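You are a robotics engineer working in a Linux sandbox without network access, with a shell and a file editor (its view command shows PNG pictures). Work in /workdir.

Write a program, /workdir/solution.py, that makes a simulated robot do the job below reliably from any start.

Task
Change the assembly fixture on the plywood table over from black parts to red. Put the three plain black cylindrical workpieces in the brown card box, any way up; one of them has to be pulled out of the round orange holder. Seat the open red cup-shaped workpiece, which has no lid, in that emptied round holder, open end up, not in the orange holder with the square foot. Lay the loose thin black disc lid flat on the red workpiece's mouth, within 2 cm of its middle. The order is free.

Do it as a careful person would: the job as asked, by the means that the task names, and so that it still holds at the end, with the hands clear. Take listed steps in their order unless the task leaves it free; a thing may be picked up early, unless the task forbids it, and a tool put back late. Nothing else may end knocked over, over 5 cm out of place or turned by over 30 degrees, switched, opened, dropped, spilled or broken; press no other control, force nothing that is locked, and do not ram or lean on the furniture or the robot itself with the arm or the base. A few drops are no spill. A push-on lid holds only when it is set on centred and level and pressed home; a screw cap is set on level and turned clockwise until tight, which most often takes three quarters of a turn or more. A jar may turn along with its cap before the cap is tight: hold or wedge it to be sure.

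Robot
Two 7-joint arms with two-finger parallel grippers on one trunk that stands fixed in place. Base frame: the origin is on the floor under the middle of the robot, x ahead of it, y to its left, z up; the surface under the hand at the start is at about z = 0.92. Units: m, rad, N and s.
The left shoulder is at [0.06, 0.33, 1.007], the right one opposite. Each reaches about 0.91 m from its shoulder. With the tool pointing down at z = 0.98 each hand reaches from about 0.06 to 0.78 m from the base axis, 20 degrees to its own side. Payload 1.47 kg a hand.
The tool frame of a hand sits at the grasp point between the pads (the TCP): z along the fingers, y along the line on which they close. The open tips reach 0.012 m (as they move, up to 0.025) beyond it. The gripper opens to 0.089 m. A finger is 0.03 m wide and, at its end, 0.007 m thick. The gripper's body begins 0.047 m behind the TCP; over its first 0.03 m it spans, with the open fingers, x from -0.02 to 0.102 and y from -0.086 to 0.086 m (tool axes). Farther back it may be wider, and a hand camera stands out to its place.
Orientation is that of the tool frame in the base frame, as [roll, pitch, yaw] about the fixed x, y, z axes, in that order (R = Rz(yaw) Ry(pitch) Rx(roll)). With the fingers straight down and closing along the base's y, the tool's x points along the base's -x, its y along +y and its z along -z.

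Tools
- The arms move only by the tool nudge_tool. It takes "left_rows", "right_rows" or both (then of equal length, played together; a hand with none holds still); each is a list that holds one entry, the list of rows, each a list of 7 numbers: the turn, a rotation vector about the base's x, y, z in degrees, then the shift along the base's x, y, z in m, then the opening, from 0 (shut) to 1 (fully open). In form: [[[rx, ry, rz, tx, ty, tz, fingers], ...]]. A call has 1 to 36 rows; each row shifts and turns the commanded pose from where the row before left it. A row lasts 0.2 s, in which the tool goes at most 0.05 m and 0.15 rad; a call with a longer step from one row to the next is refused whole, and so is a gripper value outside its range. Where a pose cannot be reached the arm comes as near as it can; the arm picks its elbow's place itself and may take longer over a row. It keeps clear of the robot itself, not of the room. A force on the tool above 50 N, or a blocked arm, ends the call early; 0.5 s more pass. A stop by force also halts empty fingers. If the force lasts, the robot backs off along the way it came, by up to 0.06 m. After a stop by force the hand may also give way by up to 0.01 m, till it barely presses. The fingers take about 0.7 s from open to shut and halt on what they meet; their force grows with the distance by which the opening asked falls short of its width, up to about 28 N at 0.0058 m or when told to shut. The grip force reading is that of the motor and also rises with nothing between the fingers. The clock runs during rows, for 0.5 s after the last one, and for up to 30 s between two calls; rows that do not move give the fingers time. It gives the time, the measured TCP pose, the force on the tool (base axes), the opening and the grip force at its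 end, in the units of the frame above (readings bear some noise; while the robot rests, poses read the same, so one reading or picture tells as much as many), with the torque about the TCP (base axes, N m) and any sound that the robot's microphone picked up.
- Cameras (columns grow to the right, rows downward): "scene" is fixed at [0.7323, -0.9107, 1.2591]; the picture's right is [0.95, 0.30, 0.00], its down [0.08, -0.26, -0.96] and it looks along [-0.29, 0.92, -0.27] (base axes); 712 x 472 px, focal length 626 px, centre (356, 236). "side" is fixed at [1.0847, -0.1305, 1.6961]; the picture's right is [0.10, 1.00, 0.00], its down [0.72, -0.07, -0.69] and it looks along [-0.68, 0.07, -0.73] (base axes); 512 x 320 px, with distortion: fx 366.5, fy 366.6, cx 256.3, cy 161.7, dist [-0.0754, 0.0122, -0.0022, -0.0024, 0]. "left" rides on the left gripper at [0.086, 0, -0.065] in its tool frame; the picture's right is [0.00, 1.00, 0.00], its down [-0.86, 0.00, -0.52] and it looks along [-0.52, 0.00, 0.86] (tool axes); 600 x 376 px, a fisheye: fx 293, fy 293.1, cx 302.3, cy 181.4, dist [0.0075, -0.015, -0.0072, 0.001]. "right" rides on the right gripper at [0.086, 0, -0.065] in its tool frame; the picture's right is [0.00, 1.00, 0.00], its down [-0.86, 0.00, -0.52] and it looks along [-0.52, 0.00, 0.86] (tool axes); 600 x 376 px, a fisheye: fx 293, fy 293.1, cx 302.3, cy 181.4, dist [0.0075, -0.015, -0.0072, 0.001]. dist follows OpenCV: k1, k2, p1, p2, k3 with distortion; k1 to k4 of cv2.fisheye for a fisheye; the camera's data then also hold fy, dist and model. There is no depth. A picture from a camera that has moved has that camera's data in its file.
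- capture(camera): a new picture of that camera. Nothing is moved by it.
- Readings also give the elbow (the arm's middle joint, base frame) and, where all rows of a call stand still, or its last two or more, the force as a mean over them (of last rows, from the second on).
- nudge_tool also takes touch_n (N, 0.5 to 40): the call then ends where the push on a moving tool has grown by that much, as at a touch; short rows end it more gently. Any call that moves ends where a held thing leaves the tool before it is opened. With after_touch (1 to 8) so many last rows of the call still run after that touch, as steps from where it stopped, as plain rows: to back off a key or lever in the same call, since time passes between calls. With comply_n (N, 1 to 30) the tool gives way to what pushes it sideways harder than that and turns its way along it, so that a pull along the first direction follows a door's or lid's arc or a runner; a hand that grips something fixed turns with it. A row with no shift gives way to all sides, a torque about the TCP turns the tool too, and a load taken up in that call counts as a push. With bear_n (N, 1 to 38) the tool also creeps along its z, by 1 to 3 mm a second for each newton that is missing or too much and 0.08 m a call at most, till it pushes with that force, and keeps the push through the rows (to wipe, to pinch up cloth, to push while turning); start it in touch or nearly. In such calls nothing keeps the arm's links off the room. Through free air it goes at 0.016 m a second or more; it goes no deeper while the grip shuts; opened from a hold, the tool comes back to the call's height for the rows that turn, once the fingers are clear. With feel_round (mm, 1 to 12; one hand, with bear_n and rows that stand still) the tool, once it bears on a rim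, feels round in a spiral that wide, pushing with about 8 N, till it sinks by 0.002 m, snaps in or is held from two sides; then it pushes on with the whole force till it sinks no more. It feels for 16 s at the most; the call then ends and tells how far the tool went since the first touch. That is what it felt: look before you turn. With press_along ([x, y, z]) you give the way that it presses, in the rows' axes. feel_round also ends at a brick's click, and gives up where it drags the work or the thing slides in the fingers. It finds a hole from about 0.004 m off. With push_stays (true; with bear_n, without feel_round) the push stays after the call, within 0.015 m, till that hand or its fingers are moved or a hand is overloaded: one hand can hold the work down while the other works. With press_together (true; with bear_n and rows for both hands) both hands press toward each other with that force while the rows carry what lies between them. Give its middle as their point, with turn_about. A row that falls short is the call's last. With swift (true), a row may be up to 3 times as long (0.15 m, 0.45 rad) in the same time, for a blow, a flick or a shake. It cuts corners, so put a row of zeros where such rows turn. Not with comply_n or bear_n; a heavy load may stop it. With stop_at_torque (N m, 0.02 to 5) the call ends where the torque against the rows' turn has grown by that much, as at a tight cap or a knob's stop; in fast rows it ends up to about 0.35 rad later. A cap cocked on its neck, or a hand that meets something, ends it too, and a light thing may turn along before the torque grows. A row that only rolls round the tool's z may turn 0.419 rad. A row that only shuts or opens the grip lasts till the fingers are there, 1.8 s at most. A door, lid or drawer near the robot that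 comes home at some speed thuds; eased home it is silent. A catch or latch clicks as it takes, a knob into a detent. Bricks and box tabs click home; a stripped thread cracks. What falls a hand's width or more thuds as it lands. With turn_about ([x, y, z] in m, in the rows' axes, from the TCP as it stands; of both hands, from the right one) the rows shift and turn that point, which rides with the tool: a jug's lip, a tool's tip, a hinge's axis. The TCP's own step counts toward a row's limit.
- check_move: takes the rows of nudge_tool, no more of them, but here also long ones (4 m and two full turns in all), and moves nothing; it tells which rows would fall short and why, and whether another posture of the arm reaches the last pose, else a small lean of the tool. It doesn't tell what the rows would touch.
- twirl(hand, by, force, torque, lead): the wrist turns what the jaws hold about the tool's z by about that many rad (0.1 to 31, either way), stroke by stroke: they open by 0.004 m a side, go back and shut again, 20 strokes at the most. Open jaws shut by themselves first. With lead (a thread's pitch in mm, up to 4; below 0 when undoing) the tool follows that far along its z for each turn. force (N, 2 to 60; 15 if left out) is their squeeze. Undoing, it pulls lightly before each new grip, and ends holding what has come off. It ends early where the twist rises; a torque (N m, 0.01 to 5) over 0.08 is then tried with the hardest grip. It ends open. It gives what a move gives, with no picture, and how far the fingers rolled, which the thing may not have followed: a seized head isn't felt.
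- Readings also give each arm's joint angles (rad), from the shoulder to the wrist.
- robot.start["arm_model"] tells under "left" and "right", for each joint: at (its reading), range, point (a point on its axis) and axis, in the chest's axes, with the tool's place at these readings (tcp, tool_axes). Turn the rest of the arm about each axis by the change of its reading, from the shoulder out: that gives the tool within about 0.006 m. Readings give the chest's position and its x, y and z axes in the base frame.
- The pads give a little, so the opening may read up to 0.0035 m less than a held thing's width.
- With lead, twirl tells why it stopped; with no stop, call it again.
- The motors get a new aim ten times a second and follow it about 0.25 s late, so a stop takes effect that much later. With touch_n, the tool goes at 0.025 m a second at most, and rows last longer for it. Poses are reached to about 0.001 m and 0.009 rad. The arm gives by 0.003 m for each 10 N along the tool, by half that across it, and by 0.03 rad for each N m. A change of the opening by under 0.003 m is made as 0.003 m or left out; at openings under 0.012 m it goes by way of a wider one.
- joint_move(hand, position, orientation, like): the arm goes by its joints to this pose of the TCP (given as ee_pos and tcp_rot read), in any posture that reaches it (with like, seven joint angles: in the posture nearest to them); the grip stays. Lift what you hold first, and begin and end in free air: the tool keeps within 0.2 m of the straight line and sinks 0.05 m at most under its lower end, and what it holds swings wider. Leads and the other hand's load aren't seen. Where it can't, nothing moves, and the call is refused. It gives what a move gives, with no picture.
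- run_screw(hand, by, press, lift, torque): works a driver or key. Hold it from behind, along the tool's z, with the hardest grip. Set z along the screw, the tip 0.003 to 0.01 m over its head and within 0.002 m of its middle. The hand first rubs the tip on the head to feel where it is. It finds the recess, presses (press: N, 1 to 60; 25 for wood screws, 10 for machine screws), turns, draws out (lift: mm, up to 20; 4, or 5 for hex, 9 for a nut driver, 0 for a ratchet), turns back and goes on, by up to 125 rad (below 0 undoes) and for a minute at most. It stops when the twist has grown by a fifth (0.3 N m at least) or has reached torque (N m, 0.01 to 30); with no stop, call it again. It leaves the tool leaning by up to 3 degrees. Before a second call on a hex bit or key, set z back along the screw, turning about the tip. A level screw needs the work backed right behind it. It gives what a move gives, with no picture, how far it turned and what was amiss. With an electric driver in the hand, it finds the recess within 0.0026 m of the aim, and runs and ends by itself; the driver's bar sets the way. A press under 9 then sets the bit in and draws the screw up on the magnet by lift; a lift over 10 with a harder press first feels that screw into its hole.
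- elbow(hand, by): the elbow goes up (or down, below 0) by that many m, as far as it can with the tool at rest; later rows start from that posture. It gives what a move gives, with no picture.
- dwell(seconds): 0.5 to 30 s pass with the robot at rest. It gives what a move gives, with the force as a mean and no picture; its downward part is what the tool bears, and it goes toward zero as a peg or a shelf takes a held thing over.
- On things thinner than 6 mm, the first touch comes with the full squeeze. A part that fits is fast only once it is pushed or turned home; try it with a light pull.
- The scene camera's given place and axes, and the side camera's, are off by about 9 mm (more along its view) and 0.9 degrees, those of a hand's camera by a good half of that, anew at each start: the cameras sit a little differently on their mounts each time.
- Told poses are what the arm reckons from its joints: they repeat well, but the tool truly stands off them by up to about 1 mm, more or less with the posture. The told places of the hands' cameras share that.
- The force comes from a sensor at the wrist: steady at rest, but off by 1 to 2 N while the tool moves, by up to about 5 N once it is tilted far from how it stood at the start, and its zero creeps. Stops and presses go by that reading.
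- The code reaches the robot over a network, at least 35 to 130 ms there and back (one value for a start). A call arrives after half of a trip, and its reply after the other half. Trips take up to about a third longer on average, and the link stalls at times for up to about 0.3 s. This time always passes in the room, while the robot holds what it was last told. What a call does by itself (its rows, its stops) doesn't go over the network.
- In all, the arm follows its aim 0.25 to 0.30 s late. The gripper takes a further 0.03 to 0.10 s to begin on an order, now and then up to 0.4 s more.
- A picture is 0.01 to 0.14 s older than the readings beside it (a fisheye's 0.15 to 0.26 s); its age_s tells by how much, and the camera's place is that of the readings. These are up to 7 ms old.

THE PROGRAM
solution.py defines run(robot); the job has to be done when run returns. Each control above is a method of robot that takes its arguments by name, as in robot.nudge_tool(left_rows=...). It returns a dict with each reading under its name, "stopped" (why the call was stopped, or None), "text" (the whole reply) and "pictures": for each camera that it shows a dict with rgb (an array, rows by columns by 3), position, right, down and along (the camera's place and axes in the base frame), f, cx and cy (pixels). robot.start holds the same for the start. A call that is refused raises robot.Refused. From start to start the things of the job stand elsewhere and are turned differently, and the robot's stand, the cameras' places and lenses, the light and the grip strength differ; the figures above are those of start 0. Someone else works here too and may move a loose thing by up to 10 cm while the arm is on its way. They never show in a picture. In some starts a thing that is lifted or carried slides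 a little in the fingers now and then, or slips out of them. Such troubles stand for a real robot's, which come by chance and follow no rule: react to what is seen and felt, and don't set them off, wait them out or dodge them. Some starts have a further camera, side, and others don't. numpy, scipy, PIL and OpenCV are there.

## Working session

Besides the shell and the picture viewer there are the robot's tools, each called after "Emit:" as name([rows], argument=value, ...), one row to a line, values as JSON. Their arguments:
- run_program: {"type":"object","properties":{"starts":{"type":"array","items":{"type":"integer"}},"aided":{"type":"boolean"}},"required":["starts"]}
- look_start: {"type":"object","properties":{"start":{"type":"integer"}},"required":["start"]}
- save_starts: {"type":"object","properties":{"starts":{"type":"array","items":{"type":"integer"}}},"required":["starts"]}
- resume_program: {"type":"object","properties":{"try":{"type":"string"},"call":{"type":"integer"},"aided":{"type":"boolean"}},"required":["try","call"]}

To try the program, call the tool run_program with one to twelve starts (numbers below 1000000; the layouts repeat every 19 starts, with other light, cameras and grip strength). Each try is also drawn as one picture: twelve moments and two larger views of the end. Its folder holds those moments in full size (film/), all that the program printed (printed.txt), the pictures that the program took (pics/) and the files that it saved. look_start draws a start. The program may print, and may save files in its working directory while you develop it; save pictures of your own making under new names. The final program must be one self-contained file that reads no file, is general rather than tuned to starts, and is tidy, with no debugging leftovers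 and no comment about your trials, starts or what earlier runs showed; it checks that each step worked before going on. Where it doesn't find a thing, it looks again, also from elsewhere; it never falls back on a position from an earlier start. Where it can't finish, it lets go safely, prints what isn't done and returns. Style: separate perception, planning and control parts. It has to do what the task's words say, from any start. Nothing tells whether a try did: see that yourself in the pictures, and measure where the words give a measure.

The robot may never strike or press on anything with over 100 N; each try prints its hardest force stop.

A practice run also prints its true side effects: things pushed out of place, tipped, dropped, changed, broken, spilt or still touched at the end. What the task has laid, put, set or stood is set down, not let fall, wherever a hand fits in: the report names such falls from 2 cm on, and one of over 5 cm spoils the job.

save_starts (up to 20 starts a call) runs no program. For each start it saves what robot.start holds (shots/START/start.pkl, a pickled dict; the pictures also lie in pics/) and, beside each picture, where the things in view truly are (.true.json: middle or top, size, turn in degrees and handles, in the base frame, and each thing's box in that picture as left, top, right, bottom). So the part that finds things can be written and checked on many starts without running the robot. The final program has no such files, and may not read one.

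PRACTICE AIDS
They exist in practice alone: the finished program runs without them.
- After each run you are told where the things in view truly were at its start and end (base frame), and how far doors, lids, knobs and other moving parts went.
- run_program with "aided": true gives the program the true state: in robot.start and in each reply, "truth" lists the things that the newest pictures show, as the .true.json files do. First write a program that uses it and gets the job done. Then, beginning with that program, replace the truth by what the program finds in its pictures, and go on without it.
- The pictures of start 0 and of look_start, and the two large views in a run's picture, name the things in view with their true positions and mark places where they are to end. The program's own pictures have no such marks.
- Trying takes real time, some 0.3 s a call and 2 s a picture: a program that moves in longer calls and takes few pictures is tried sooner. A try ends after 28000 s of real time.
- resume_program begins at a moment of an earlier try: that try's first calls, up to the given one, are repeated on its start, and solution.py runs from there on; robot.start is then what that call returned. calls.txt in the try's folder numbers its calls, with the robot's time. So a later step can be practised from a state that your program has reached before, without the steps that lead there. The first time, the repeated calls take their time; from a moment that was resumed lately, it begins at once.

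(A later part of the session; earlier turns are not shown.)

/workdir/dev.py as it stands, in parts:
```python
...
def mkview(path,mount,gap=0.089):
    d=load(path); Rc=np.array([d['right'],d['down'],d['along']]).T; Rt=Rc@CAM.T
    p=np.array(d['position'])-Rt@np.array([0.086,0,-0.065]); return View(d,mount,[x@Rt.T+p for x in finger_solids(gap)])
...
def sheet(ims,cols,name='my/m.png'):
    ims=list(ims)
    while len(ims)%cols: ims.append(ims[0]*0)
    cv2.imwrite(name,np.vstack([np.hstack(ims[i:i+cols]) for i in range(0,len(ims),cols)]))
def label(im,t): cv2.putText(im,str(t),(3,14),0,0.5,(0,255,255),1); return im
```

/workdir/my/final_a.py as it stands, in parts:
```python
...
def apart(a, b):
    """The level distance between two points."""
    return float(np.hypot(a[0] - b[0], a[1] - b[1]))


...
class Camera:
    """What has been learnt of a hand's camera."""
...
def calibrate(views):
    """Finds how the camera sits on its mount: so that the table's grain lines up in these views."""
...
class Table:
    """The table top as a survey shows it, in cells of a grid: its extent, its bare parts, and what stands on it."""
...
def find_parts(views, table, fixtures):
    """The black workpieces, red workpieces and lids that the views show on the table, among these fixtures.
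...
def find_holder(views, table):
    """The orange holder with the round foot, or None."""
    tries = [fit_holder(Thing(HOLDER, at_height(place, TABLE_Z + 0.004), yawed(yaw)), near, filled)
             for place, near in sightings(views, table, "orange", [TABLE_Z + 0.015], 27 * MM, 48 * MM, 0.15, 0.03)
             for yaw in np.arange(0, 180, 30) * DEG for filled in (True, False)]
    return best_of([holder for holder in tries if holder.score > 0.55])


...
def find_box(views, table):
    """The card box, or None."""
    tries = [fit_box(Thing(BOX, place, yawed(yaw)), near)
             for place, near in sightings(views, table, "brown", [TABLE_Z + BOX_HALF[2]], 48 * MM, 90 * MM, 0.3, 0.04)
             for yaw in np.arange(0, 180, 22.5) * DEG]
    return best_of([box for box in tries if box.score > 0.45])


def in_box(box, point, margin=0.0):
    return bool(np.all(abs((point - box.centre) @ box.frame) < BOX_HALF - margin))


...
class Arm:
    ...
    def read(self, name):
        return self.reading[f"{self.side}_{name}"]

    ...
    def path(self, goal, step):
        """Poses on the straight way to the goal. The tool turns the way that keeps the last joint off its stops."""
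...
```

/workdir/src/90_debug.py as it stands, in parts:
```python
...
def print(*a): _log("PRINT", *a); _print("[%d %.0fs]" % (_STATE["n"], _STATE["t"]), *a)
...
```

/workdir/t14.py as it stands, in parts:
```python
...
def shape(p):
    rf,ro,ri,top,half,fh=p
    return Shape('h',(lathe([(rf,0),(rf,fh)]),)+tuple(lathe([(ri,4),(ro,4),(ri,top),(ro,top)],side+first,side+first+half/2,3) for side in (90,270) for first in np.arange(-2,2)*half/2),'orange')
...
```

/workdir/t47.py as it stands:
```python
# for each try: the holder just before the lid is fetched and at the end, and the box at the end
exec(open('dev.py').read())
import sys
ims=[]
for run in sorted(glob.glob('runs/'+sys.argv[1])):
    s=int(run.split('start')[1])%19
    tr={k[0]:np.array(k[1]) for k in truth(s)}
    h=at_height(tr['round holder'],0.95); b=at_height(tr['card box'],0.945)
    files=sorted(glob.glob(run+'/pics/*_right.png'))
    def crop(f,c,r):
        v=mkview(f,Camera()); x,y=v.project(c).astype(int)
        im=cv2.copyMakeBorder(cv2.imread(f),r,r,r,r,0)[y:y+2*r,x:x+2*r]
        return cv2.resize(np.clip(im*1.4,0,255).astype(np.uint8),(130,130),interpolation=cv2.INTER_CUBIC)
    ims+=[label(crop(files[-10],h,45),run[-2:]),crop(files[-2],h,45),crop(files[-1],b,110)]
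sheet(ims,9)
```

View /workdir/my/m.png

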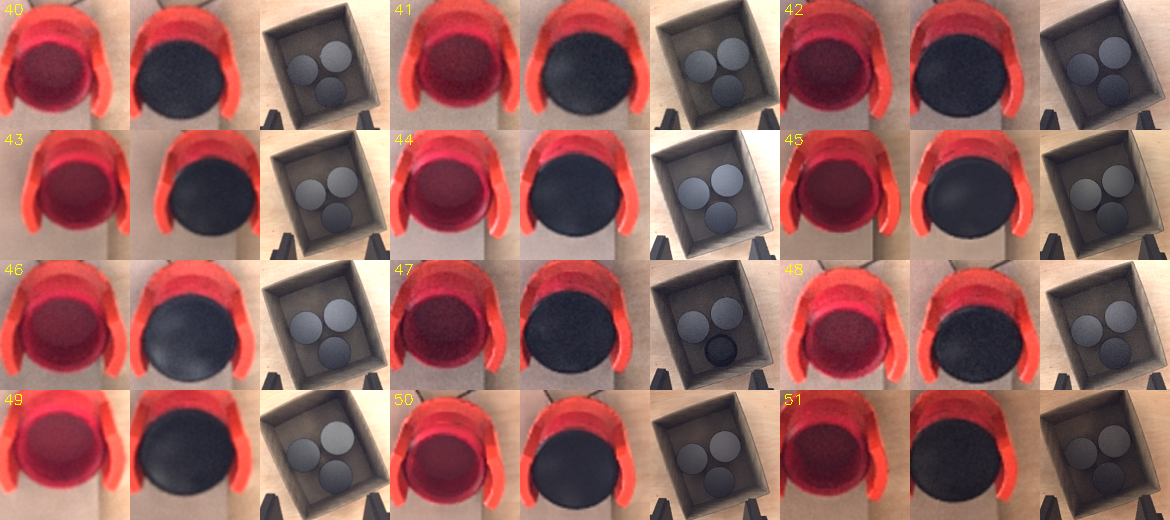

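Emit:
run_program(starts=[52,53,54,55,56,57,58,1003,25017,480121,777777,999331])

```text
start 52: the program ran to its end; ended at 407 s after 253 calls; force stops 0; side effects: none; picture: runs/022_start52/film.png
truly, at the start (base frame, m): workpiece middle [0.423, 0.196, 0.933], turned 0.0 degrees; card box top [0.595, -0.312, 0.922], turned 21.0 degrees; workpiece middle [0.449, 0.16, 0.933], turned 50.0 degrees; workpiece middle [0.695, -0.168, 0.944], turned 0.0 degrees; workpiece middle [0.669, 0.193, 0.932], turned 101.0 degrees; round holder top [0.695, -0.168, 0.932], turned 0.0 degrees; workpiece lid middle [0.582, -0.146, 0.953], turned 140.0 degrees; steep ramp block middle [0.472, -0.069, 0.944], turned -52.0 degrees; shallow ramp block middle [0.581, -0.15, 0.942], turned 140.0 degrees; card box middle [0.595, -0.312, 0.95], turned 21.0 degrees; fixture board middle [0.619, -0.076, 0.923], turned 0.0 degrees; round holder middle [0.695, -0.168, 0.949], turned 4.0 degrees
truly, at the end (base frame, m): workpiece middle [0.591, -0.288, 0.936], turned -5.0 degrees; card box top [0.595, -0.312, 0.922], turned 21.0 degrees; workpiece middle [0.563, -0.324, 0.936], turned 49.0 degrees; workpiece middle [0.608, -0.328, 0.936], turned 24.0 degrees; workpiece middle [0.695, -0.168, 0.944], turned 87.0 degrees; round holder top [0.695, -0.169, 0.932], turned -3.0 degrees; workpiece lid middle [0.695, -0.168, 0.959], turned -85.0 degrees; card box middle [0.595, -0.312, 0.95], turned 21.0 degrees; shallow ramp block middle [0.58, -0.15, 0.942], turned 140.0 degrees; teach pendant stop button middle [0.805, 0.271, 0.981], slid to 0.0 (shut 0.0, open 0.008); round holder middle [0.695, -0.169, 0.949], turned 1.0 degrees; steep ramp block middle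 [0.472, -0.069, 0.944], turned -52.0 degrees
truly, parts that move: teach pendant stop button slides from 0 (shut) to 8 (open) mm: 0 at the start, 0 to 0 on the way, 0 at the end; teach pendant power button slides from 0 (shut) to 3 (open) mm: -0 at the start, -0 to -0 on the way, -0 at the end; teach pendant raise button slides from 0 (shut) to 3 (open) mm: -0 at the start, -0 to -0 on the way, -0 at the end; teach pendant lower button slides from 0 (shut) to 3 (open) mm: -0 at the start, -0 to -0 on the way, -0 at the end
Setback: the red workpiece slipped out of the fingers.
Done.

start 53: the program ran to its end; ended at 269 s after 174 calls; force stops 0; side effects: none; picture: runs/022_start53/film.png
truly, at the start (base frame, m): workpiece middle [0.423, 0.146, 0.933], turned 0.0 degrees; card box top [0.595, -0.362, 0.922], turned 21.0 degrees; workpiece middle [0.449, 0.11, 0.933], turned 50.0 degrees; workpiece middle [0.695, -0.218, 0.944], turned 0.0 degrees; workpiece middle [0.496, 0.182, 0.932], turned -34.0 degrees; round holder top [0.695, -0.218, 0.932], turned 0.0 degrees; workpiece lid middle [0.582, -0.196, 0.953], turned 140.0 degrees; steep ramp block middle [0.472, -0.119, 0.944], turned -52.0 degrees; card box middle [0.595, -0.362, 0.95], turned 21.0 degrees; shallow ramp block middle [0.581, -0.2, 0.942], turned 140.0 degrees; fixture board middle [0.619, -0.126, 0.923], turned 0.0 degrees; round holder middle [0.695, -0.218, 0.949], turned 4.0 degrees
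truly, at the end (base frame, m): workpiece middle [0.591, -0.339, 0.936], turned -2.0 degrees; card box top [0.595, -0.362, 0.922], turned 21.0 degrees; workpiece middle [0.565, -0.374, 0.936], turned 52.0 degrees; workpiece middle [0.609, -0.379, 0.936], turned 24.0 degrees; workpiece middle [0.696, -0.217, 0.944], turned -33.0 degrees; round holder top [0.695, -0.217, 0.932], turned 0.0 degrees; workpiece lid middle [0.695, -0.217, 0.959], turned -93.0 degrees; card box middle [0.595, -0.362, 0.95], turned 21.0 degrees; shallow ramp block middle [0.58, -0.2, 0.942], turned 140.0 degrees; round holder middle [0.695, -0.217, 0.949], turned 4.0 degrees; steep ramp block middle [0.472, -0.119, 0.944], turned -52.0 degrees; teach pendant raise button middle [0.815, 0.313, 0.967], slid to -0.0 (shut 0.0, open 0.003); teach pendant power button middle [0.811, 0.273, 0.967], slid to -0.0 (shut 0.0, open 0.003); fixture board middle [0.619, -0.126, 0.923], turned 0.0 degrees; teach pendant stop button middle [0.805, 0.221, 0.981], slid to 0.0 (shut 0.0, open 0.008)
truly, parts that move: teach pendant raise button slides from 0 (shut) to 3 (open) mm: -0 at the start, -0 to -0 on the way, -0 at the end; teach pendant power button slides from 0 (shut) to 3 (open) mm: -0 at the start, -0 to -0 on the way, -0 at the end; teach pendant stop button slides from 0 (shut) to 8 (open) mm: 0 at the start, 0 to 0 on the way, 0 at the end; teach pendant lower button slides from 0 (shut) to 3 (open) mm: -0 at the start, -0 to -0 on the way, -0 at the end
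Done.

start 54: the program ran to its end; ended at 317 s after 194 calls; force stops 0; side effects: none; picture: runs/022_start54/film.png
truly, at the start (base frame, m): workpiece middle [0.373, 0.196, 0.933], turned 0.0 degrees; card box top [0.545, -0.312, 0.922], turned 21.0 degrees; workpiece middle [0.399, 0.16, 0.933], turned 50.0 degrees; workpiece middle [0.645, -0.168, 0.944], turned 0.0 degrees; workpiece middle [0.668, 0.166, 0.932], turned 54.0 degrees; round holder top [0.645, -0.168, 0.932], turned 0.0 degrees; workpiece lid middle [0.532, -0.146, 0.953], turned 140.0 degrees; steep ramp block middle [0.422, -0.069, 0.944], turned -52.0 degrees; shallow ramp block middle [0.531, -0.15, 0.942], turned 140.0 degrees; card box middle [0.545, -0.312, 0.95], turned 21.0 degrees; fixture board middle [0.569, -0.076, 0.923], turned 0.0 degrees; round holder middle [0.645, -0.168, 0.949], turned 4.0 degrees; teach pendant lower button middle [0.749, 0.219, 0.967], slid to -0.0 (shut 0.0, open 0.003); lid magazine middle [0.717, -0.05, 0.978], turned 3.0 degrees; teach pendant stop button middle [0.755, 0.271, 0.981], slid to 0.0 (shut 0.0, open 0.008)
truly, at the end (base frame, m): workpiece middle [0.514, -0.324, 0.936], turned -1.0 degrees; card box top [0.545, -0.312, 0.922], turned 21.0 degrees; workpiece middle [0.542, -0.29, 0.936], turned 46.0 degrees; workpiece middle [0.56, -0.329, 0.936], turned 24.0 degrees; workpiece middle [0.646, -0.165, 0.944], turned 59.0 degrees; round holder top [0.646, -0.166, 0.932], turned 1.0 degrees; workpiece lid middle [0.646, -0.165, 0.959], turned -94.0 degrees; card box middle [0.545, -0.312, 0.95], turned 21.0 degrees; teach pendant raise button middle [0.765, 0.363, 0.967], slid to -0.0 (shut 0.0, open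 0.003); teach pendant power button middle [0.761, 0.323, 0.967], slid to -0.0 (shut 0.0, open 0.003); shallow ramp block middle [0.531, -0.15, 0.942], turned 140.0 degrees; teach pendant stop button middle [0.755, 0.271, 0.981], slid to 0.0 (shut 0.0, open 0.008); round holder middle [0.646, -0.166, 0.949], turned 5.0 degrees; teach pendant lower button middle [0.749, 0.219, 0.967], slid to -0.0 (shut 0.0, open 0.003)
truly, parts that move: teach pendant lower button slides from 0 (shut) to 3 (open) mm: -0 at the start, -0 to -0 on the way, -0 at the end; teach pendant stop button slides from 0 (shut) to 8 (open) mm: 0 at the start, 0 to 0 on the way, 0 at the end; teach pendant raise button slides from 0 (shut) to 3 (open) mm: -0 at the start, -0 to -0 on the way, -0 at the end; teach pendant power button slides from 0 (shut) to 3 (open) mm: -0 at the start, -0 to -0 on the way, -0 at the end
Done.

start 55: the program ran to its end; ended at 387 s after 240 calls; force stops 0; side effects: none; picture: runs/022_start55/film.png
truly, at the start (base frame, m): workpiece middle [0.423, 0.196, 0.933], turned 0.0 degrees; card box top [0.595, -0.312, 0.922], turned 21.0 degrees; workpiece middle [0.449, 0.16, 0.933], turned 50.0 degrees; workpiece middle [0.695, -0.168, 0.944], turned 0.0 degrees; workpiece middle [0.596, 0.361, 0.932], turned 35.0 degrees; round holder top [0.695, -0.168, 0.932], turned 0.0 degrees; workpiece lid middle [0.582, -0.146, 0.953], turned 140.0 degrees; steep ramp block middle [0.472, -0.069, 0.944], turned -52.0 degrees; shallow ramp block middle [0.581, -0.15, 0.942], turned 140.0 degrees; card box middle [0.595, -0.312, 0.95], turned 21.0 degrees; fixture board middle [0.619, -0.076, 0.923], turned 0.0 degrees; round holder middle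 [0.695, -0.168, 0.949], turned 4.0 degrees
truly, at the end (base frame, m): workpiece middle [0.564, -0.324, 0.936], turned 4.0 degrees; card box top [0.595, -0.312, 0.922], turned 21.0 degrees; workpiece middle [0.592, -0.289, 0.936], turned 47.0 degrees; workpiece middle [0.609, -0.328, 0.936], turned 33.0 degrees; workpiece middle [0.695, -0.166, 0.944], turned 48.0 degrees; round holder top [0.695, -0.166, 0.932], turned 1.0 degrees; workpiece lid middle [0.695, -0.166, 0.959], turned -90.0 degrees; card box middle [0.595, -0.312, 0.95], turned 21.0 degrees; shallow ramp block middle [0.581, -0.15, 0.942], turned 140.0 degrees; teach pendant stop button middle [0.805, 0.271, 0.981], slid to 0.0 (shut 0.0, open 0.008); round holder middle [0.695, -0.166, 0.949], turned 5.0 degrees; steep ramp block middle [0.472, -0.069, 0.944], turned -52.0 degrees
truly, parts that move: teach pendant stop button slides from 0 (shut) to 8 (open) mm: 0 at the start, 0 to 0 on the way, 0 at the end; teach pendant power button slides from 0 (shut) to 3 (open) mm: -0 at the start, -0 to -0 on the way, -0 at the end; teach pendant raise button slides from 0 (shut) to 3 (open) mm: -0 at the start, -0 to -0 on the way, -0 at the end; teach pendant lower button slides from 0 (shut) to 3 (open) mm: -0 at the start, -0 to -0 on the way, -0 at the end
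Setback: the black workpiece is not where it was.
Done.

start 56: the program ran to its end; ended at 421 s after 277 calls; force stops 0; side effects: none; picture: runs/022_start56/film.png
truly, at the start (base frame, m): workpiece middle [0.423, 0.146, 0.933], turned 0.0 degrees; card box top [0.595, -0.362, 0.922], turned 21.0 degrees; workpiece middle [0.449, 0.11, 0.933], turned 50.0 degrees; workpiece middle [0.695, -0.218, 0.944], turned 0.0 degrees; workpiece middle [0.547, 0.126, 0.932], turned 135.0 degrees; round holder top [0.695, -0.218, 0.932], turned 0.0 degrees; workpiece lid middle [0.582, -0.196, 0.953], turned 140.0 degrees; steep ramp block middle [0.472, -0.119, 0.944], turned -52.0 degrees; shallow ramp block middle [0.581, -0.2, 0.942], turned 140.0 degrees; card box middle [0.595, -0.362, 0.95], turned 21.0 degrees; fixture board middle [0.619, -0.126, 0.923], turned 0.0 degrees
truly, at the end (base frame, m): workpiece middle [0.591, -0.338, 0.936], turned -1.0 degrees; card box top [0.595, -0.362, 0.922], turned 21.0 degrees; workpiece middle [0.564, -0.375, 0.936], turned 53.0 degrees; workpiece middle [0.608, -0.378, 0.936], turned 32.0 degrees; workpiece middle [0.694, -0.218, 0.944], turned 123.0 degrees; round holder top [0.695, -0.217, 0.932], turned 0.0 degrees; workpiece lid middle [0.694, -0.217, 0.959], turned -92.0 degrees; card box middle [0.595, -0.362, 0.95], turned 21.0 degrees; shallow ramp block middle [0.581, -0.2, 0.942], turned 140.0 degrees; round holder middle [0.695, -0.217, 0.949], turned 4.0 degrees; steep ramp block middle [0.472, -0.119, 0.944], turned -52.0 degrees; teach pendant raise button middle [0.815, 0.313, 0.967], slid to -0.0 (shut 0.0, open 0.003); teach pendant power button middle [0.811, 0.273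, 0.967], slid to -0.0 (shut 0.0, open 0.003); fixture board middle [0.619, -0.126, 0.923], turned 0.0 degrees; teach pendant stop button middle [0.805, 0.221, 0.981], slid to 0.0 (shut 0.0, open 0.008)
truly, parts that move: teach pendant stop button slides from 0 (shut) to 8 (open) mm: 0 at the start, 0 to 0 on the way, 0 at the end; teach pendant lower button slides from 0 (shut) to 3 (open) mm: -0 at the start, -0 to -0 on the way, -0 at the end; teach pendant raise button slides from 0 (shut) to 3 (open) mm: -0 at the start, -0 to -0 on the way, -0 at the end; teach pendant power button slides from 0 (shut) to 3 (open) mm: -0 at the start, -0 to -0 on the way, -0 at the end
Setback: the black workpiece is not where it was.
Setback: the red workpiece slipped out of the fingers.
Done.

start 57: the program ran to its end; ended at 315 s after 197 calls; force stops 0; side effects: none; picture: runs/022_start57/film.png
truly, at the start (base frame, m): workpiece middle [0.423, 0.146, 0.933], turned 0.0 degrees; card box top [0.595, -0.362, 0.922], turned 21.0 degrees; workpiece middle [0.449, 0.11, 0.933], turned 50.0 degrees; workpiece middle [0.695, -0.218, 0.944], turned 0.0 degrees; workpiece middle [0.696, 0.182, 0.932], turned -99.0 degrees; round holder top [0.695, -0.218, 0.932], turned 0.0 degrees; workpiece lid middle [0.582, -0.196, 0.953], turned 140.0 degrees; steep ramp block middle [0.472, -0.119, 0.944], turned -52.0 degrees; shallow ramp block middle [0.581, -0.2, 0.942], turned 140.0 degrees; card box middle [0.595, -0.362, 0.95], turned 21.0 degrees; fixture board middle [0.619, -0.126, 0.923], turned 0.0 degrees; round holder middle [0.695, -0.218, 0.949], turned 4.0 degrees
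truly, at the end (base frame, m): workpiece middle [0.595, -0.337, 0.936], turned -1.0 degrees; card box top [0.595, -0.362, 0.922], turned 21.0 degrees; workpiece middle [0.564, -0.374, 0.936], turned 53.0 degrees; workpiece middle [0.609, -0.379, 0.936], turned 24.0 degrees; workpiece middle [0.695, -0.214, 0.944], turned -99.0 degrees; round holder top [0.695, -0.215, 0.932], turned 2.0 degrees; workpiece lid middle [0.695, -0.214, 0.959], turned -85.0 degrees; card box middle [0.595, -0.362, 0.95], turned 21.0 degrees; shallow ramp block middle [0.58, -0.2, 0.942], turned 140.0 degrees; round holder middle [0.695, -0.215, 0.949], turned 6.0 degrees; steep ramp block middle [0.472, -0.119, 0.944], turned -52.0 degrees; teach pendant power button middle [0.811, 0.273, 0.967], slid to -0.0 (shut 0.0, open 0.003); fixture board middle [0.619, -0.126, 0.923], turned 0.0 degrees; teach pendant stop button middle [0.805, 0.221, 0.981], slid to 0.0 (shut 0.0, open 0.008)
truly, parts that move: teach pendant power button slides from 0 (shut) to 3 (open) mm: -0 at the start, -0 to -0 on the way, -0 at the end; teach pendant stop button slides from 0 (shut) to 8 (open) mm: 0 at the start, 0 to 0 on the way, 0 at the end; teach pendant lower button slides from 0 (shut) to 3 (open) mm: -0 at the start, -0 to -0 on the way, -0 at the end; teach pendant raise button slides from 0 (shut) to 3 (open) mm: -0 at the start, -0 to -0 on the way, -0 at the end
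Done.

start 58: the program ran to its end; ended at 314 s after 198 calls; force stops 0; side effects: none; picture: runs/022_start58/film.png
truly, at the start (base frame, m): workpiece middle [0.373, 0.196, 0.933], turned 0.0 degrees; card box top [0.545, -0.312, 0.922], turned 21.0 degrees; workpiece middle [0.399, 0.16, 0.933], turned 50.0 degrees; workpiece middle [0.645, -0.168, 0.944], turned 0.0 degrees; workpiece middle [0.487, 0.321, 0.932], turned 166.0 degrees; round holder top [0.645, -0.168, 0.932], turned 0.0 degrees; workpiece lid middle [0.532, -0.146, 0.953], turned 140.0 degrees; steep ramp block middle [0.422, -0.069, 0.944], turned -52.0 degrees; shallow ramp block middle [0.531, -0.15, 0.942], turned 140.0 degrees; card box middle [0.545, -0.312, 0.95], turned 21.0 degrees; fixture board middle [0.569, -0.076, 0.923], turned 0.0 degrees; round holder middle [0.645, -0.168, 0.949], turned 4.0 degrees
truly, at the end (base frame, m): workpiece middle [0.515, -0.324, 0.936], turned -1.0 degrees; card box top [0.545, -0.312, 0.922], turned 21.0 degrees; workpiece middle [0.541, -0.288, 0.936], turned 46.0 degrees; workpiece middle [0.559, -0.329, 0.936], turned 24.0 degrees; workpiece middle [0.646, -0.167, 0.944], turned 159.0 degrees; round holder top [0.646, -0.168, 0.932], turned -1.0 degrees; workpiece lid middle [0.646, -0.167, 0.959], turned -92.0 degrees; card box middle [0.545, -0.312, 0.95], turned 21.0 degrees; shallow ramp block middle [0.531, -0.15, 0.942], turned 140.0 degrees; teach pendant stop button middle [0.755, 0.271, 0.981], slid to 0.0 (shut 0.0, open 0.008); round holder middle [0.646, -0.168, 0.949], turned 3.0 degrees
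truly, parts that move: teach pendant stop button slides from 0 (shut) to 8 (open) mm: 0 at the start, 0 to 0 on the way, 0 at the end; teach pendant power button slides from 0 (shut) to 3 (open) mm: -0 at the start, -0 to -0 on the way, -0 at the end; teach pendant raise button slides from 0 (shut) to 3 (open) mm: -0 at the start, -0 to -0 on the way, -0 at the end; teach pendant lower button slides from 0 (shut) to 3 (open) mm: -0 at the start, -0 to -0 on the way, -0 at the end
Done.

start 1003: the program ran to its end; ended at 280 s after 176 calls; force stops 0; side effects: none; picture: runs/022_start1003/film.png
truly, at the start (base frame, m): workpiece middle [0.423, 0.146, 0.933], turned 0.0 degrees; card box top [0.595, -0.362, 0.922], turned 21.0 degrees; workpiece middle [0.449, 0.11, 0.933], turned 50.0 degrees; workpiece middle [0.695, -0.218, 0.944], turned 0.0 degrees; workpiece middle [0.496, 0.182, 0.932], turned -34.0 degrees; round holder top [0.695, -0.218, 0.932], turned 0.0 degrees; workpiece lid middle [0.582, -0.196, 0.953], turned 140.0 degrees; steep ramp block middle [0.472, -0.119, 0.944], turned -52.0 degrees; shallow ramp block middle [0.581, -0.2, 0.942], turned 140.0 degrees; card box middle [0.595, -0.362, 0.95], turned 21.0 degrees
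truly, at the end (base frame, m): workpiece middle [0.591, -0.337, 0.936], turned 5.0 degrees; card box top [0.595, -0.362, 0.922], turned 21.0 degrees; workpiece middle [0.563, -0.374, 0.936], turned 52.0 degrees; workpiece middle [0.608, -0.379, 0.936], turned 24.0 degrees; workpiece middle [0.695, -0.216, 0.944], turned -32.0 degrees; round holder top [0.695, -0.216, 0.932], turned 1.0 degrees; workpiece lid middle [0.695, -0.216, 0.959], turned -92.0 degrees; card box middle [0.595, -0.362, 0.95], turned 21.0 degrees; shallow ramp block middle [0.581, -0.2, 0.942], turned 140.0 degrees; round holder middle [0.695, -0.216, 0.949], turned 5.0 degrees; steep ramp block middle [0.472, -0.119, 0.944], turned -52.0 degrees; teach pendant raise button middle [0.815, 0.313, 0.967], slid to -0.0 (shut 0.0, open 0.003); teach pendant power button middle [0.811, 0.273, 0.967], slid to -0.0 (shut 0.0, open 0.003); fixture board middle [0.619, -0.126, 0.923], turned 0.0 degrees; teach pendant stop button middle [0.805, 0.221, 0.981], slid to 0.0 (shut 0.0, open 0.008)
truly, parts that move: teach pendant stop button slides from 0 (shut) to 8 (open) mm: 0 at the start, 0 to 0 on the way, 0 at the end; teach pendant lower button slides from 0 (shut) to 3 (open) mm: -0 at the start, -0 to -0 on the way, -0 at the end; teach pendant raise button slides from 0 (shut) to 3 (open) mm: -0 at the start, -0 to -0 on the way, -0 at the end; teach pendant power button slides from 0 (shut) to 3 (open) mm: -0 at the start, -0 to -0 on the way, -0 at the end
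Done.

start 25017: the program ran to its end; ended at 371 s after 239 calls; force stops 0; side effects: none; picture: runs/022_start25017/film.png
truly, at the start (base frame, m): workpiece middle [0.373, 0.196, 0.933], turned 0.0 degrees; card box top [0.545, -0.312, 0.922], turned 21.0 degrees; workpiece middle [0.399, 0.16, 0.933], turned 50.0 degrees; workpiece middle [0.645, -0.168, 0.944], turned 0.0 degrees; workpiece middle [0.65, 0.196, 0.932], turned 34.0 degrees; round holder top [0.645, -0.168, 0.932], turned 0.0 degrees; workpiece lid middle [0.532, -0.146, 0.953], turned 140.0 degrees; steep ramp block middle [0.422, -0.069, 0.944], turned -52.0 degrees; shallow ramp block middle [0.531, -0.15, 0.942], turned 140.0 degrees; card box middle [0.545, -0.312, 0.95], turned 21.0 degrees; fixture board middle [0.569, -0.076, 0.923], turned 0.0 degrees; round holder middle [0.645, -0.168, 0.949], turned 4.0 degrees; lid magazine middle [0.717, -0.05, 0.978], turned 3.0 degrees
truly, at the end (base frame, m): workpiece middle [0.542, -0.29, 0.936], turned 4.0 degrees; card box top [0.545, -0.312, 0.922], turned 21.0 degrees; workpiece middle [0.514, -0.323, 0.936], turned 37.0 degrees; workpiece middle [0.559, -0.329, 0.936], turned 24.0 degrees; workpiece middle [0.644, -0.166, 0.944], turned 34.0 degrees; round holder top [0.644, -0.166, 0.932], turned 1.0 degrees; workpiece lid middle [0.644, -0.166, 0.959], turned -89.0 degrees; card box middle [0.545, -0.312, 0.95], turned 21.0 degrees; shallow ramp block middle [0.53, -0.15, 0.942], turned 140.0 degrees; teach pendant stop button middle [0.755, 0.271, 0.981], slid to 0.0 (shut 0.0, open 0.008); round holder middle [0.644, -0.166, 0.949], turned 5.0 degrees; teach pendant lower button middle [0.749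, 0.219, 0.967], slid to -0.0 (shut 0.0, open 0.003)
truly, parts that move: teach pendant stop button slides from 0 (shut) to 8 (open) mm: 0 at the start, 0 to 0 on the way, 0 at the end; teach pendant lower button slides from 0 (shut) to 3 (open) mm: -0 at the start, -0 to -0 on the way, -0 at the end; teach pendant power button slides from 0 (shut) to 3 (open) mm: -0 at the start, -0 to -0 on the way, -0 at the end; teach pendant raise button slides from 0 (shut) to 3 (open) mm: -0 at the start, -0 to -0 on the way, -0 at the end
Setback: the black workpiece is not where it was.
Done.

start 480121: the program ran to its end; ended at 305 s after 197 calls; force stops 0; side effects: none; picture: runs/022_start480121/film.png
truly, at the start (base frame, m): workpiece middle [0.423, 0.196, 0.933], turned 0.0 degrees; card box top [0.595, -0.312, 0.922], turned 21.0 degrees; workpiece middle [0.449, 0.16, 0.933], turned 50.0 degrees; workpiece middle [0.695, -0.168, 0.944], turned 0.0 degrees; workpiece middle [0.681, 0.301, 0.932], turned 32.0 degrees; round holder top [0.695, -0.168, 0.932], turned 0.0 degrees; workpiece lid middle [0.582, -0.146, 0.953], turned 140.0 degrees; steep ramp block middle [0.472, -0.069, 0.944], turned -52.0 degrees; shallow ramp block middle [0.581, -0.15, 0.942], turned 140.0 degrees; card box middle [0.595, -0.312, 0.95], turned 21.0 degrees; fixture board middle [0.619, -0.076, 0.923], turned 0.0 degrees; round holder middle [0.695, -0.168, 0.949], turned 4.0 degrees
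truly, at the end (base frame, m): workpiece middle [0.592, -0.288, 0.936], turned -4.0 degrees; card box top [0.595, -0.312, 0.922], turned 21.0 degrees; workpiece middle [0.565, -0.324, 0.936], turned 50.0 degrees; workpiece middle [0.609, -0.329, 0.936], turned 23.0 degrees; workpiece middle [0.695, -0.167, 0.944], turned 34.0 degrees; round holder top [0.695, -0.167, 0.932], turned 2.0 degrees; workpiece lid middle [0.695, -0.167, 0.959], turned -92.0 degrees; card box middle [0.595, -0.312, 0.95], turned 21.0 degrees; shallow ramp block middle [0.581, -0.15, 0.942], turned 140.0 degrees; teach pendant raise button middle [0.815, 0.363, 0.967], slid to -0.0 (shut 0.0, open 0.003); teach pendant power button middle [0.811, 0.323, 0.967], slid to -0.0 (shut 0.0, open 0.003); teach pendant stop button middle [0.805, 0.271, 0.981], slid to 0.0 (shut 0.0, open 0.008); round holder middle [0.695, -0.167, 0.949], turned 6.0 degrees; teach pendant lower button middle [0.799, 0.219, 0.967], slid to -0.0 (shut 0.0, open 0.003); steep ramp block middle [0.472, -0.069, 0.944], turned -52.0 degrees
truly, parts that move: teach pendant raise button slides from 0 (shut) to 3 (open) mm: -0 at the start, -0 to -0 on the way, -0 at the end; teach pendant power button slides from 0 (shut) to 3 (open) mm: -0 at the start, -0 to -0 on the way, -0 at the end; teach pendant stop button slides from 0 (shut) to 8 (open) mm: 0 at the start, 0 to 0 on the way, 0 at the end; teach pendant lower button slides from 0 (shut) to 3 (open) mm: -0 at the start, -0 to -0 on the way, -0 at the end
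Done.

start 777777: the program ran to its end; ended at 302 s after 195 calls; force stops 0; side effects: none; picture: runs/022_start777777/film.png
truly, at the start (base frame, m): workpiece middle [0.423, 0.196, 0.933], turned 0.0 degrees; card box top [0.595, -0.312, 0.922], turned 21.0 degrees; workpiece middle [0.449, 0.16, 0.933], turned 50.0 degrees; workpiece middle [0.695, -0.168, 0.944], turned 0.0 degrees; workpiece middle [0.686, 0.343, 0.932], turned 4.0 degrees; round holder top [0.695, -0.168, 0.932], turned 0.0 degrees; workpiece lid middle [0.582, -0.146, 0.953], turned 140.0 degrees; steep ramp block middle [0.472, -0.069, 0.944], turned -52.0 degrees; fixture board middle [0.619, -0.076, 0.923], turned 0.0 degrees; shallow ramp block middle [0.581, -0.15, 0.942], turned 140.0 degrees; card box middle [0.595, -0.312, 0.95], turned 21.0 degrees
truly, at the end (base frame, m): workpiece middle [0.563, -0.325, 0.936], turned 3.0 degrees; card box top [0.595, -0.312, 0.922], turned 21.0 degrees; workpiece middle [0.59, -0.289, 0.936], turned 49.0 degrees; workpiece middle [0.608, -0.328, 0.936], turned 24.0 degrees; workpiece middle [0.696, -0.167, 0.944], turned 8.0 degrees; round holder top [0.696, -0.167, 0.932], turned 1.0 degrees; workpiece lid middle [0.696, -0.167, 0.959], turned -93.0 degrees; card box middle [0.595, -0.312, 0.95], turned 21.0 degrees; shallow ramp block middle [0.58, -0.15, 0.942], turned 140.0 degrees; teach pendant raise button middle [0.815, 0.363, 0.967], slid to -0.0 (shut 0.0, open 0.003); teach pendant power button middle [0.811, 0.323, 0.967], slid to -0.0 (shut 0.0, open 0.003); teach pendant stop button middle [0.805, 0.271, 0.981], slid to 0.0 (shut 0.0, open 0.008); round holder middle [0.696, -0.167, 0.949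], turned 5.0 degrees; teach pendant lower button middle [0.799, 0.219, 0.967], slid to -0.0 (shut 0.0, open 0.003); steep ramp block middle [0.472, -0.069, 0.944], turned -52.0 degrees
truly, parts that move: teach pendant raise button slides from 0 (shut) to 3 (open) mm: -0 at the start, -0 to -0 on the way, -0 at the end; teach pendant power button slides from 0 (shut) to 3 (open) mm: -0 at the start, -0 to -0 on the way, -0 at the end; teach pendant stop button slides from 0 (shut) to 8 (open) mm: 0 at the start, 0 to 0 on the way, 0 at the end; teach pendant lower button slides from 0 (shut) to 3 (open) mm: -0 at the start, -0 to -0 on the way, -0 at the end
Done.

start 999331: the program ran to its end; ended at 370 s after 235 calls; force stops 0; side effects: none; picture: runs/022_start999331/film.png
truly, at the start (base frame, m): workpiece middle [0.423, 0.196, 0.933], turned 0.0 degrees; card box top [0.595, -0.312, 0.922], turned 21.0 degrees; workpiece middle [0.449, 0.16, 0.933], turned 50.0 degrees; workpiece middle [0.695, -0.168, 0.944], turned 0.0 degrees; workpiece middle [0.726, 0.224, 0.932], turned 95.0 degrees; round holder top [0.695, -0.168, 0.932], turned 0.0 degrees; workpiece lid middle [0.582, -0.146, 0.953], turned 140.0 degrees; steep ramp block middle [0.472, -0.069, 0.944], turned -52.0 degrees; fixture board middle [0.619, -0.076, 0.923], turned 0.0 degrees; shallow ramp block middle [0.581, -0.15, 0.942], turned 140.0 degrees; card box middle [0.595, -0.312, 0.95], turned 21.0 degrees
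truly, at the end (base frame, m): workpiece middle [0.591, -0.29, 0.936], turned -4.0 degrees; card box top [0.595, -0.312, 0.922], turned 21.0 degrees; workpiece middle [0.564, -0.324, 0.936], turned 50.0 degrees; workpiece middle [0.607, -0.329, 0.936], turned 24.0 degrees; workpiece middle [0.694, -0.168, 0.944], turned 89.0 degrees; round holder top [0.694, -0.168, 0.932], turned 1.0 degrees; workpiece lid middle [0.694, -0.168, 0.959], turned -91.0 degrees; card box middle [0.595, -0.312, 0.95], turned 21.0 degrees; shallow ramp block middle [0.581, -0.15, 0.942], turned 140.0 degrees; teach pendant raise button middle [0.815, 0.363, 0.967], slid to -0.0 (shut 0.0, open 0.003); teach pendant power button middle [0.811, 0.323, 0.967], slid to -0.0 (shut 0.0, open 0.003); teach pendant stop button middle [0.805, 0.271, 0.981], slid to 0.0 (shut 0.0, open 0.008); round holder middle [0.694, -0.168, 0.949], turned 5.0 degrees; teach pendant lower button middle [0.799, 0.219, 0.967], slid to -0.0 (shut 0.0, open 0.003); steep ramp block middle [0.472, -0.069, 0.944], turned -52.0 degrees
truly, parts that move: teach pendant raise button slides from 0 (shut) to 3 (open) mm: -0 at the start, -0 to -0 on the way, -0 at the end; teach pendant power button slides from 0 (shut) to 3 (open) mm: -0 at the start, -0 to -0 on the way, -0 at the end; teach pendant stop button slides from 0 (shut) to 8 (open) mm: 0 at the start, 0 to 0 on the way, 0 at the end; teach pendant lower button slides from 0 (shut) to 3 (open) mm: -0 at the start, -0 to -0 on the way, -0 at the end
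Setback: the red workpiece is not where it was.
Done.
```

```bash
cd /workdir && sed -i 's/run\[-2:\]/run.split("start")[1]/' t47.py && python3 t47.py '022*' && cat > t48.py <<'EOF'
exec(open('dev.py').read())
import re
for run in sorted(glob.glob('runs/02[12]_*')):
    said=open(run+'/printed.txt').read()
    if 'not where' not in said: continue
    files=[f for f in sorted(glob.glob(run+'/pics/*.png')) if ('left' in f or 'right' in f) and not os.path.basename(f).startswith('000')]
    seq=''.join('L' if 'left' in f else 'R' for f in files)
    cams={'L':Camera(),'R':Camera()}; out=[]
    for m in list(re.finditer('L{7}R{7}',seq))[:2]:
        vs=[]
        for k in range(2):
            own=[mkview(f,cams['LR'[k]]) for f in files[m.start()+7*k:m.start()+7*k+7]]
            if not cams['LR'[k]].calibrated: calibrate(own)
            vs+=own
        T=Table(vs); h=find_holder(vs,T); b=find_box(vs,T)
        out.append([p for p in find_parts(vs,T,[h,b]) if not in_box(b,p.centre,-0.012)])
    print(run[5:],[(p.shape.name[:5],round(min(apart(p.centre,q.centre) for q in out[0] if q.shape is p.shape)*1000)) for p in out[1]])
EOF
timeout 560 python3 t48.py; cmp solution.py my/final_a.py && echo same
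```

```text
021_start40 [('red w', 1), ('black', 61), ('black', 0), ('lid', 0)]
021_start42 [('lid', 0), ('red w', 0), ('black', 91)]
021_start47 [('red w', 0), ('lid', 0), ('black', 78), ('black', 0)]
022_start25017 [('red w', 0), ('black', 0), ('black', 93), ('lid', 0)]
022_start55 [('black', 55), ('lid', 0), ('black', 0), ('red w', 0)]
022_start56 [('lid', 0), ('red w', 0), ('black', 79)]
022_start999331 [('red w', 264), ('lid', 0)]
same
```

View /workdir/my/m.png

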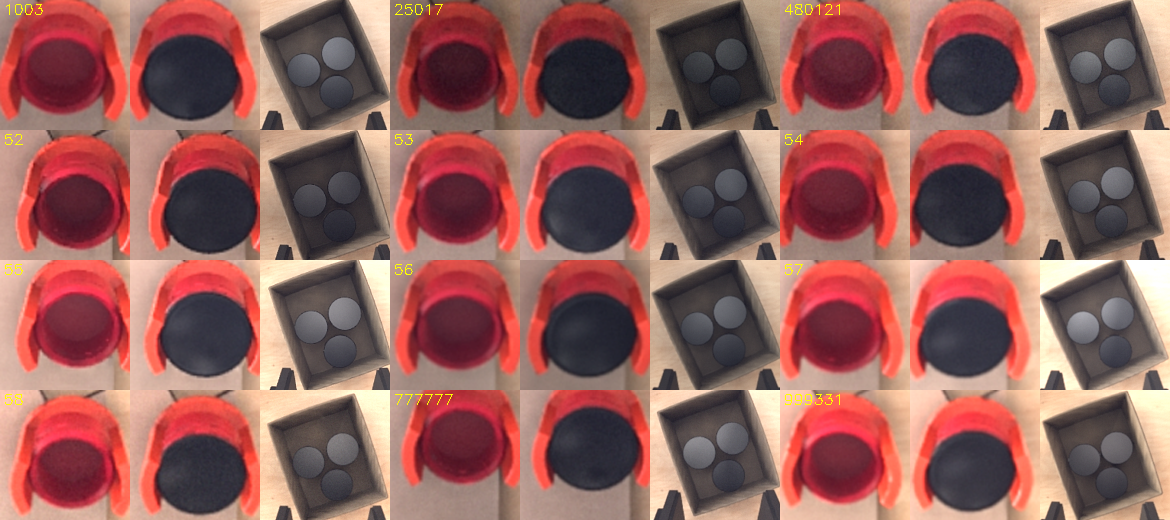

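```bash
cd /workdir && cat > t49.py <<'EOF'
exec(open('dev.py').read())
import re
run='runs/022_start999331'
files=[f for f in sorted(glob.glob(run+'/pics/*.png')) if ('left' in f or 'right' in f) and not os.path.basename(f).startswith('000')]
seq=''.join('L' if 'left' in f else 'R' for f in files); print(seq)
k=list(re.finditer('L{7}R{7}',seq))[1].start()
ims=[]
for f in files[k-4:k]:
    v=mkview(f,Camera()); print(f[-14:],(v.position*1000).round())
    ims.append(label(cv2.imread(f),f[-14:]))
sheet(ims,2)
EOF
python3 t49.py
```

```text
LLLLLLLRRRRRRRRRRRRRRRRRRRRRRRRRRRRLLLLLRRRLLLLLLLRRRRRRRRRRRRRRRRRRRRRRRRRRR
s/138_left.png [ 811.  208. 1045.]
/151_right.png [ 453.   86. 1127.]
/153_right.png [ 546.  164. 1126.]
/156_right.png [ 546.  165. 1045.]
```

View /workdir/my/m.png

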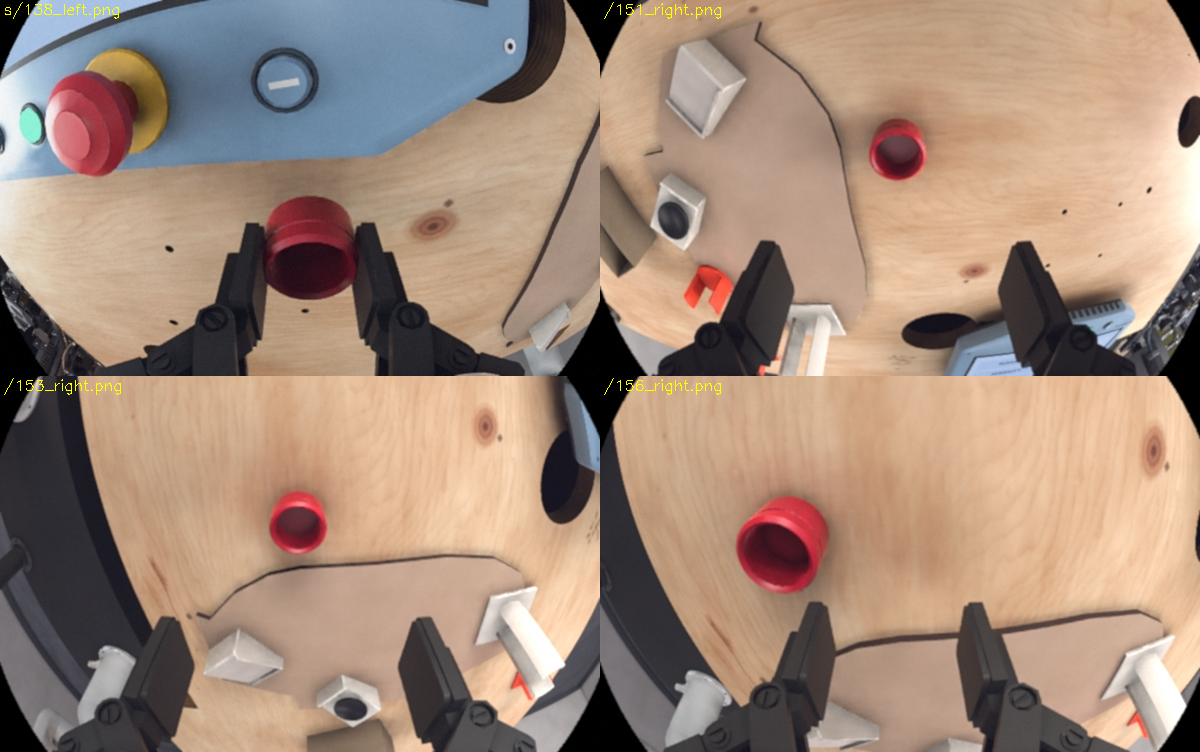

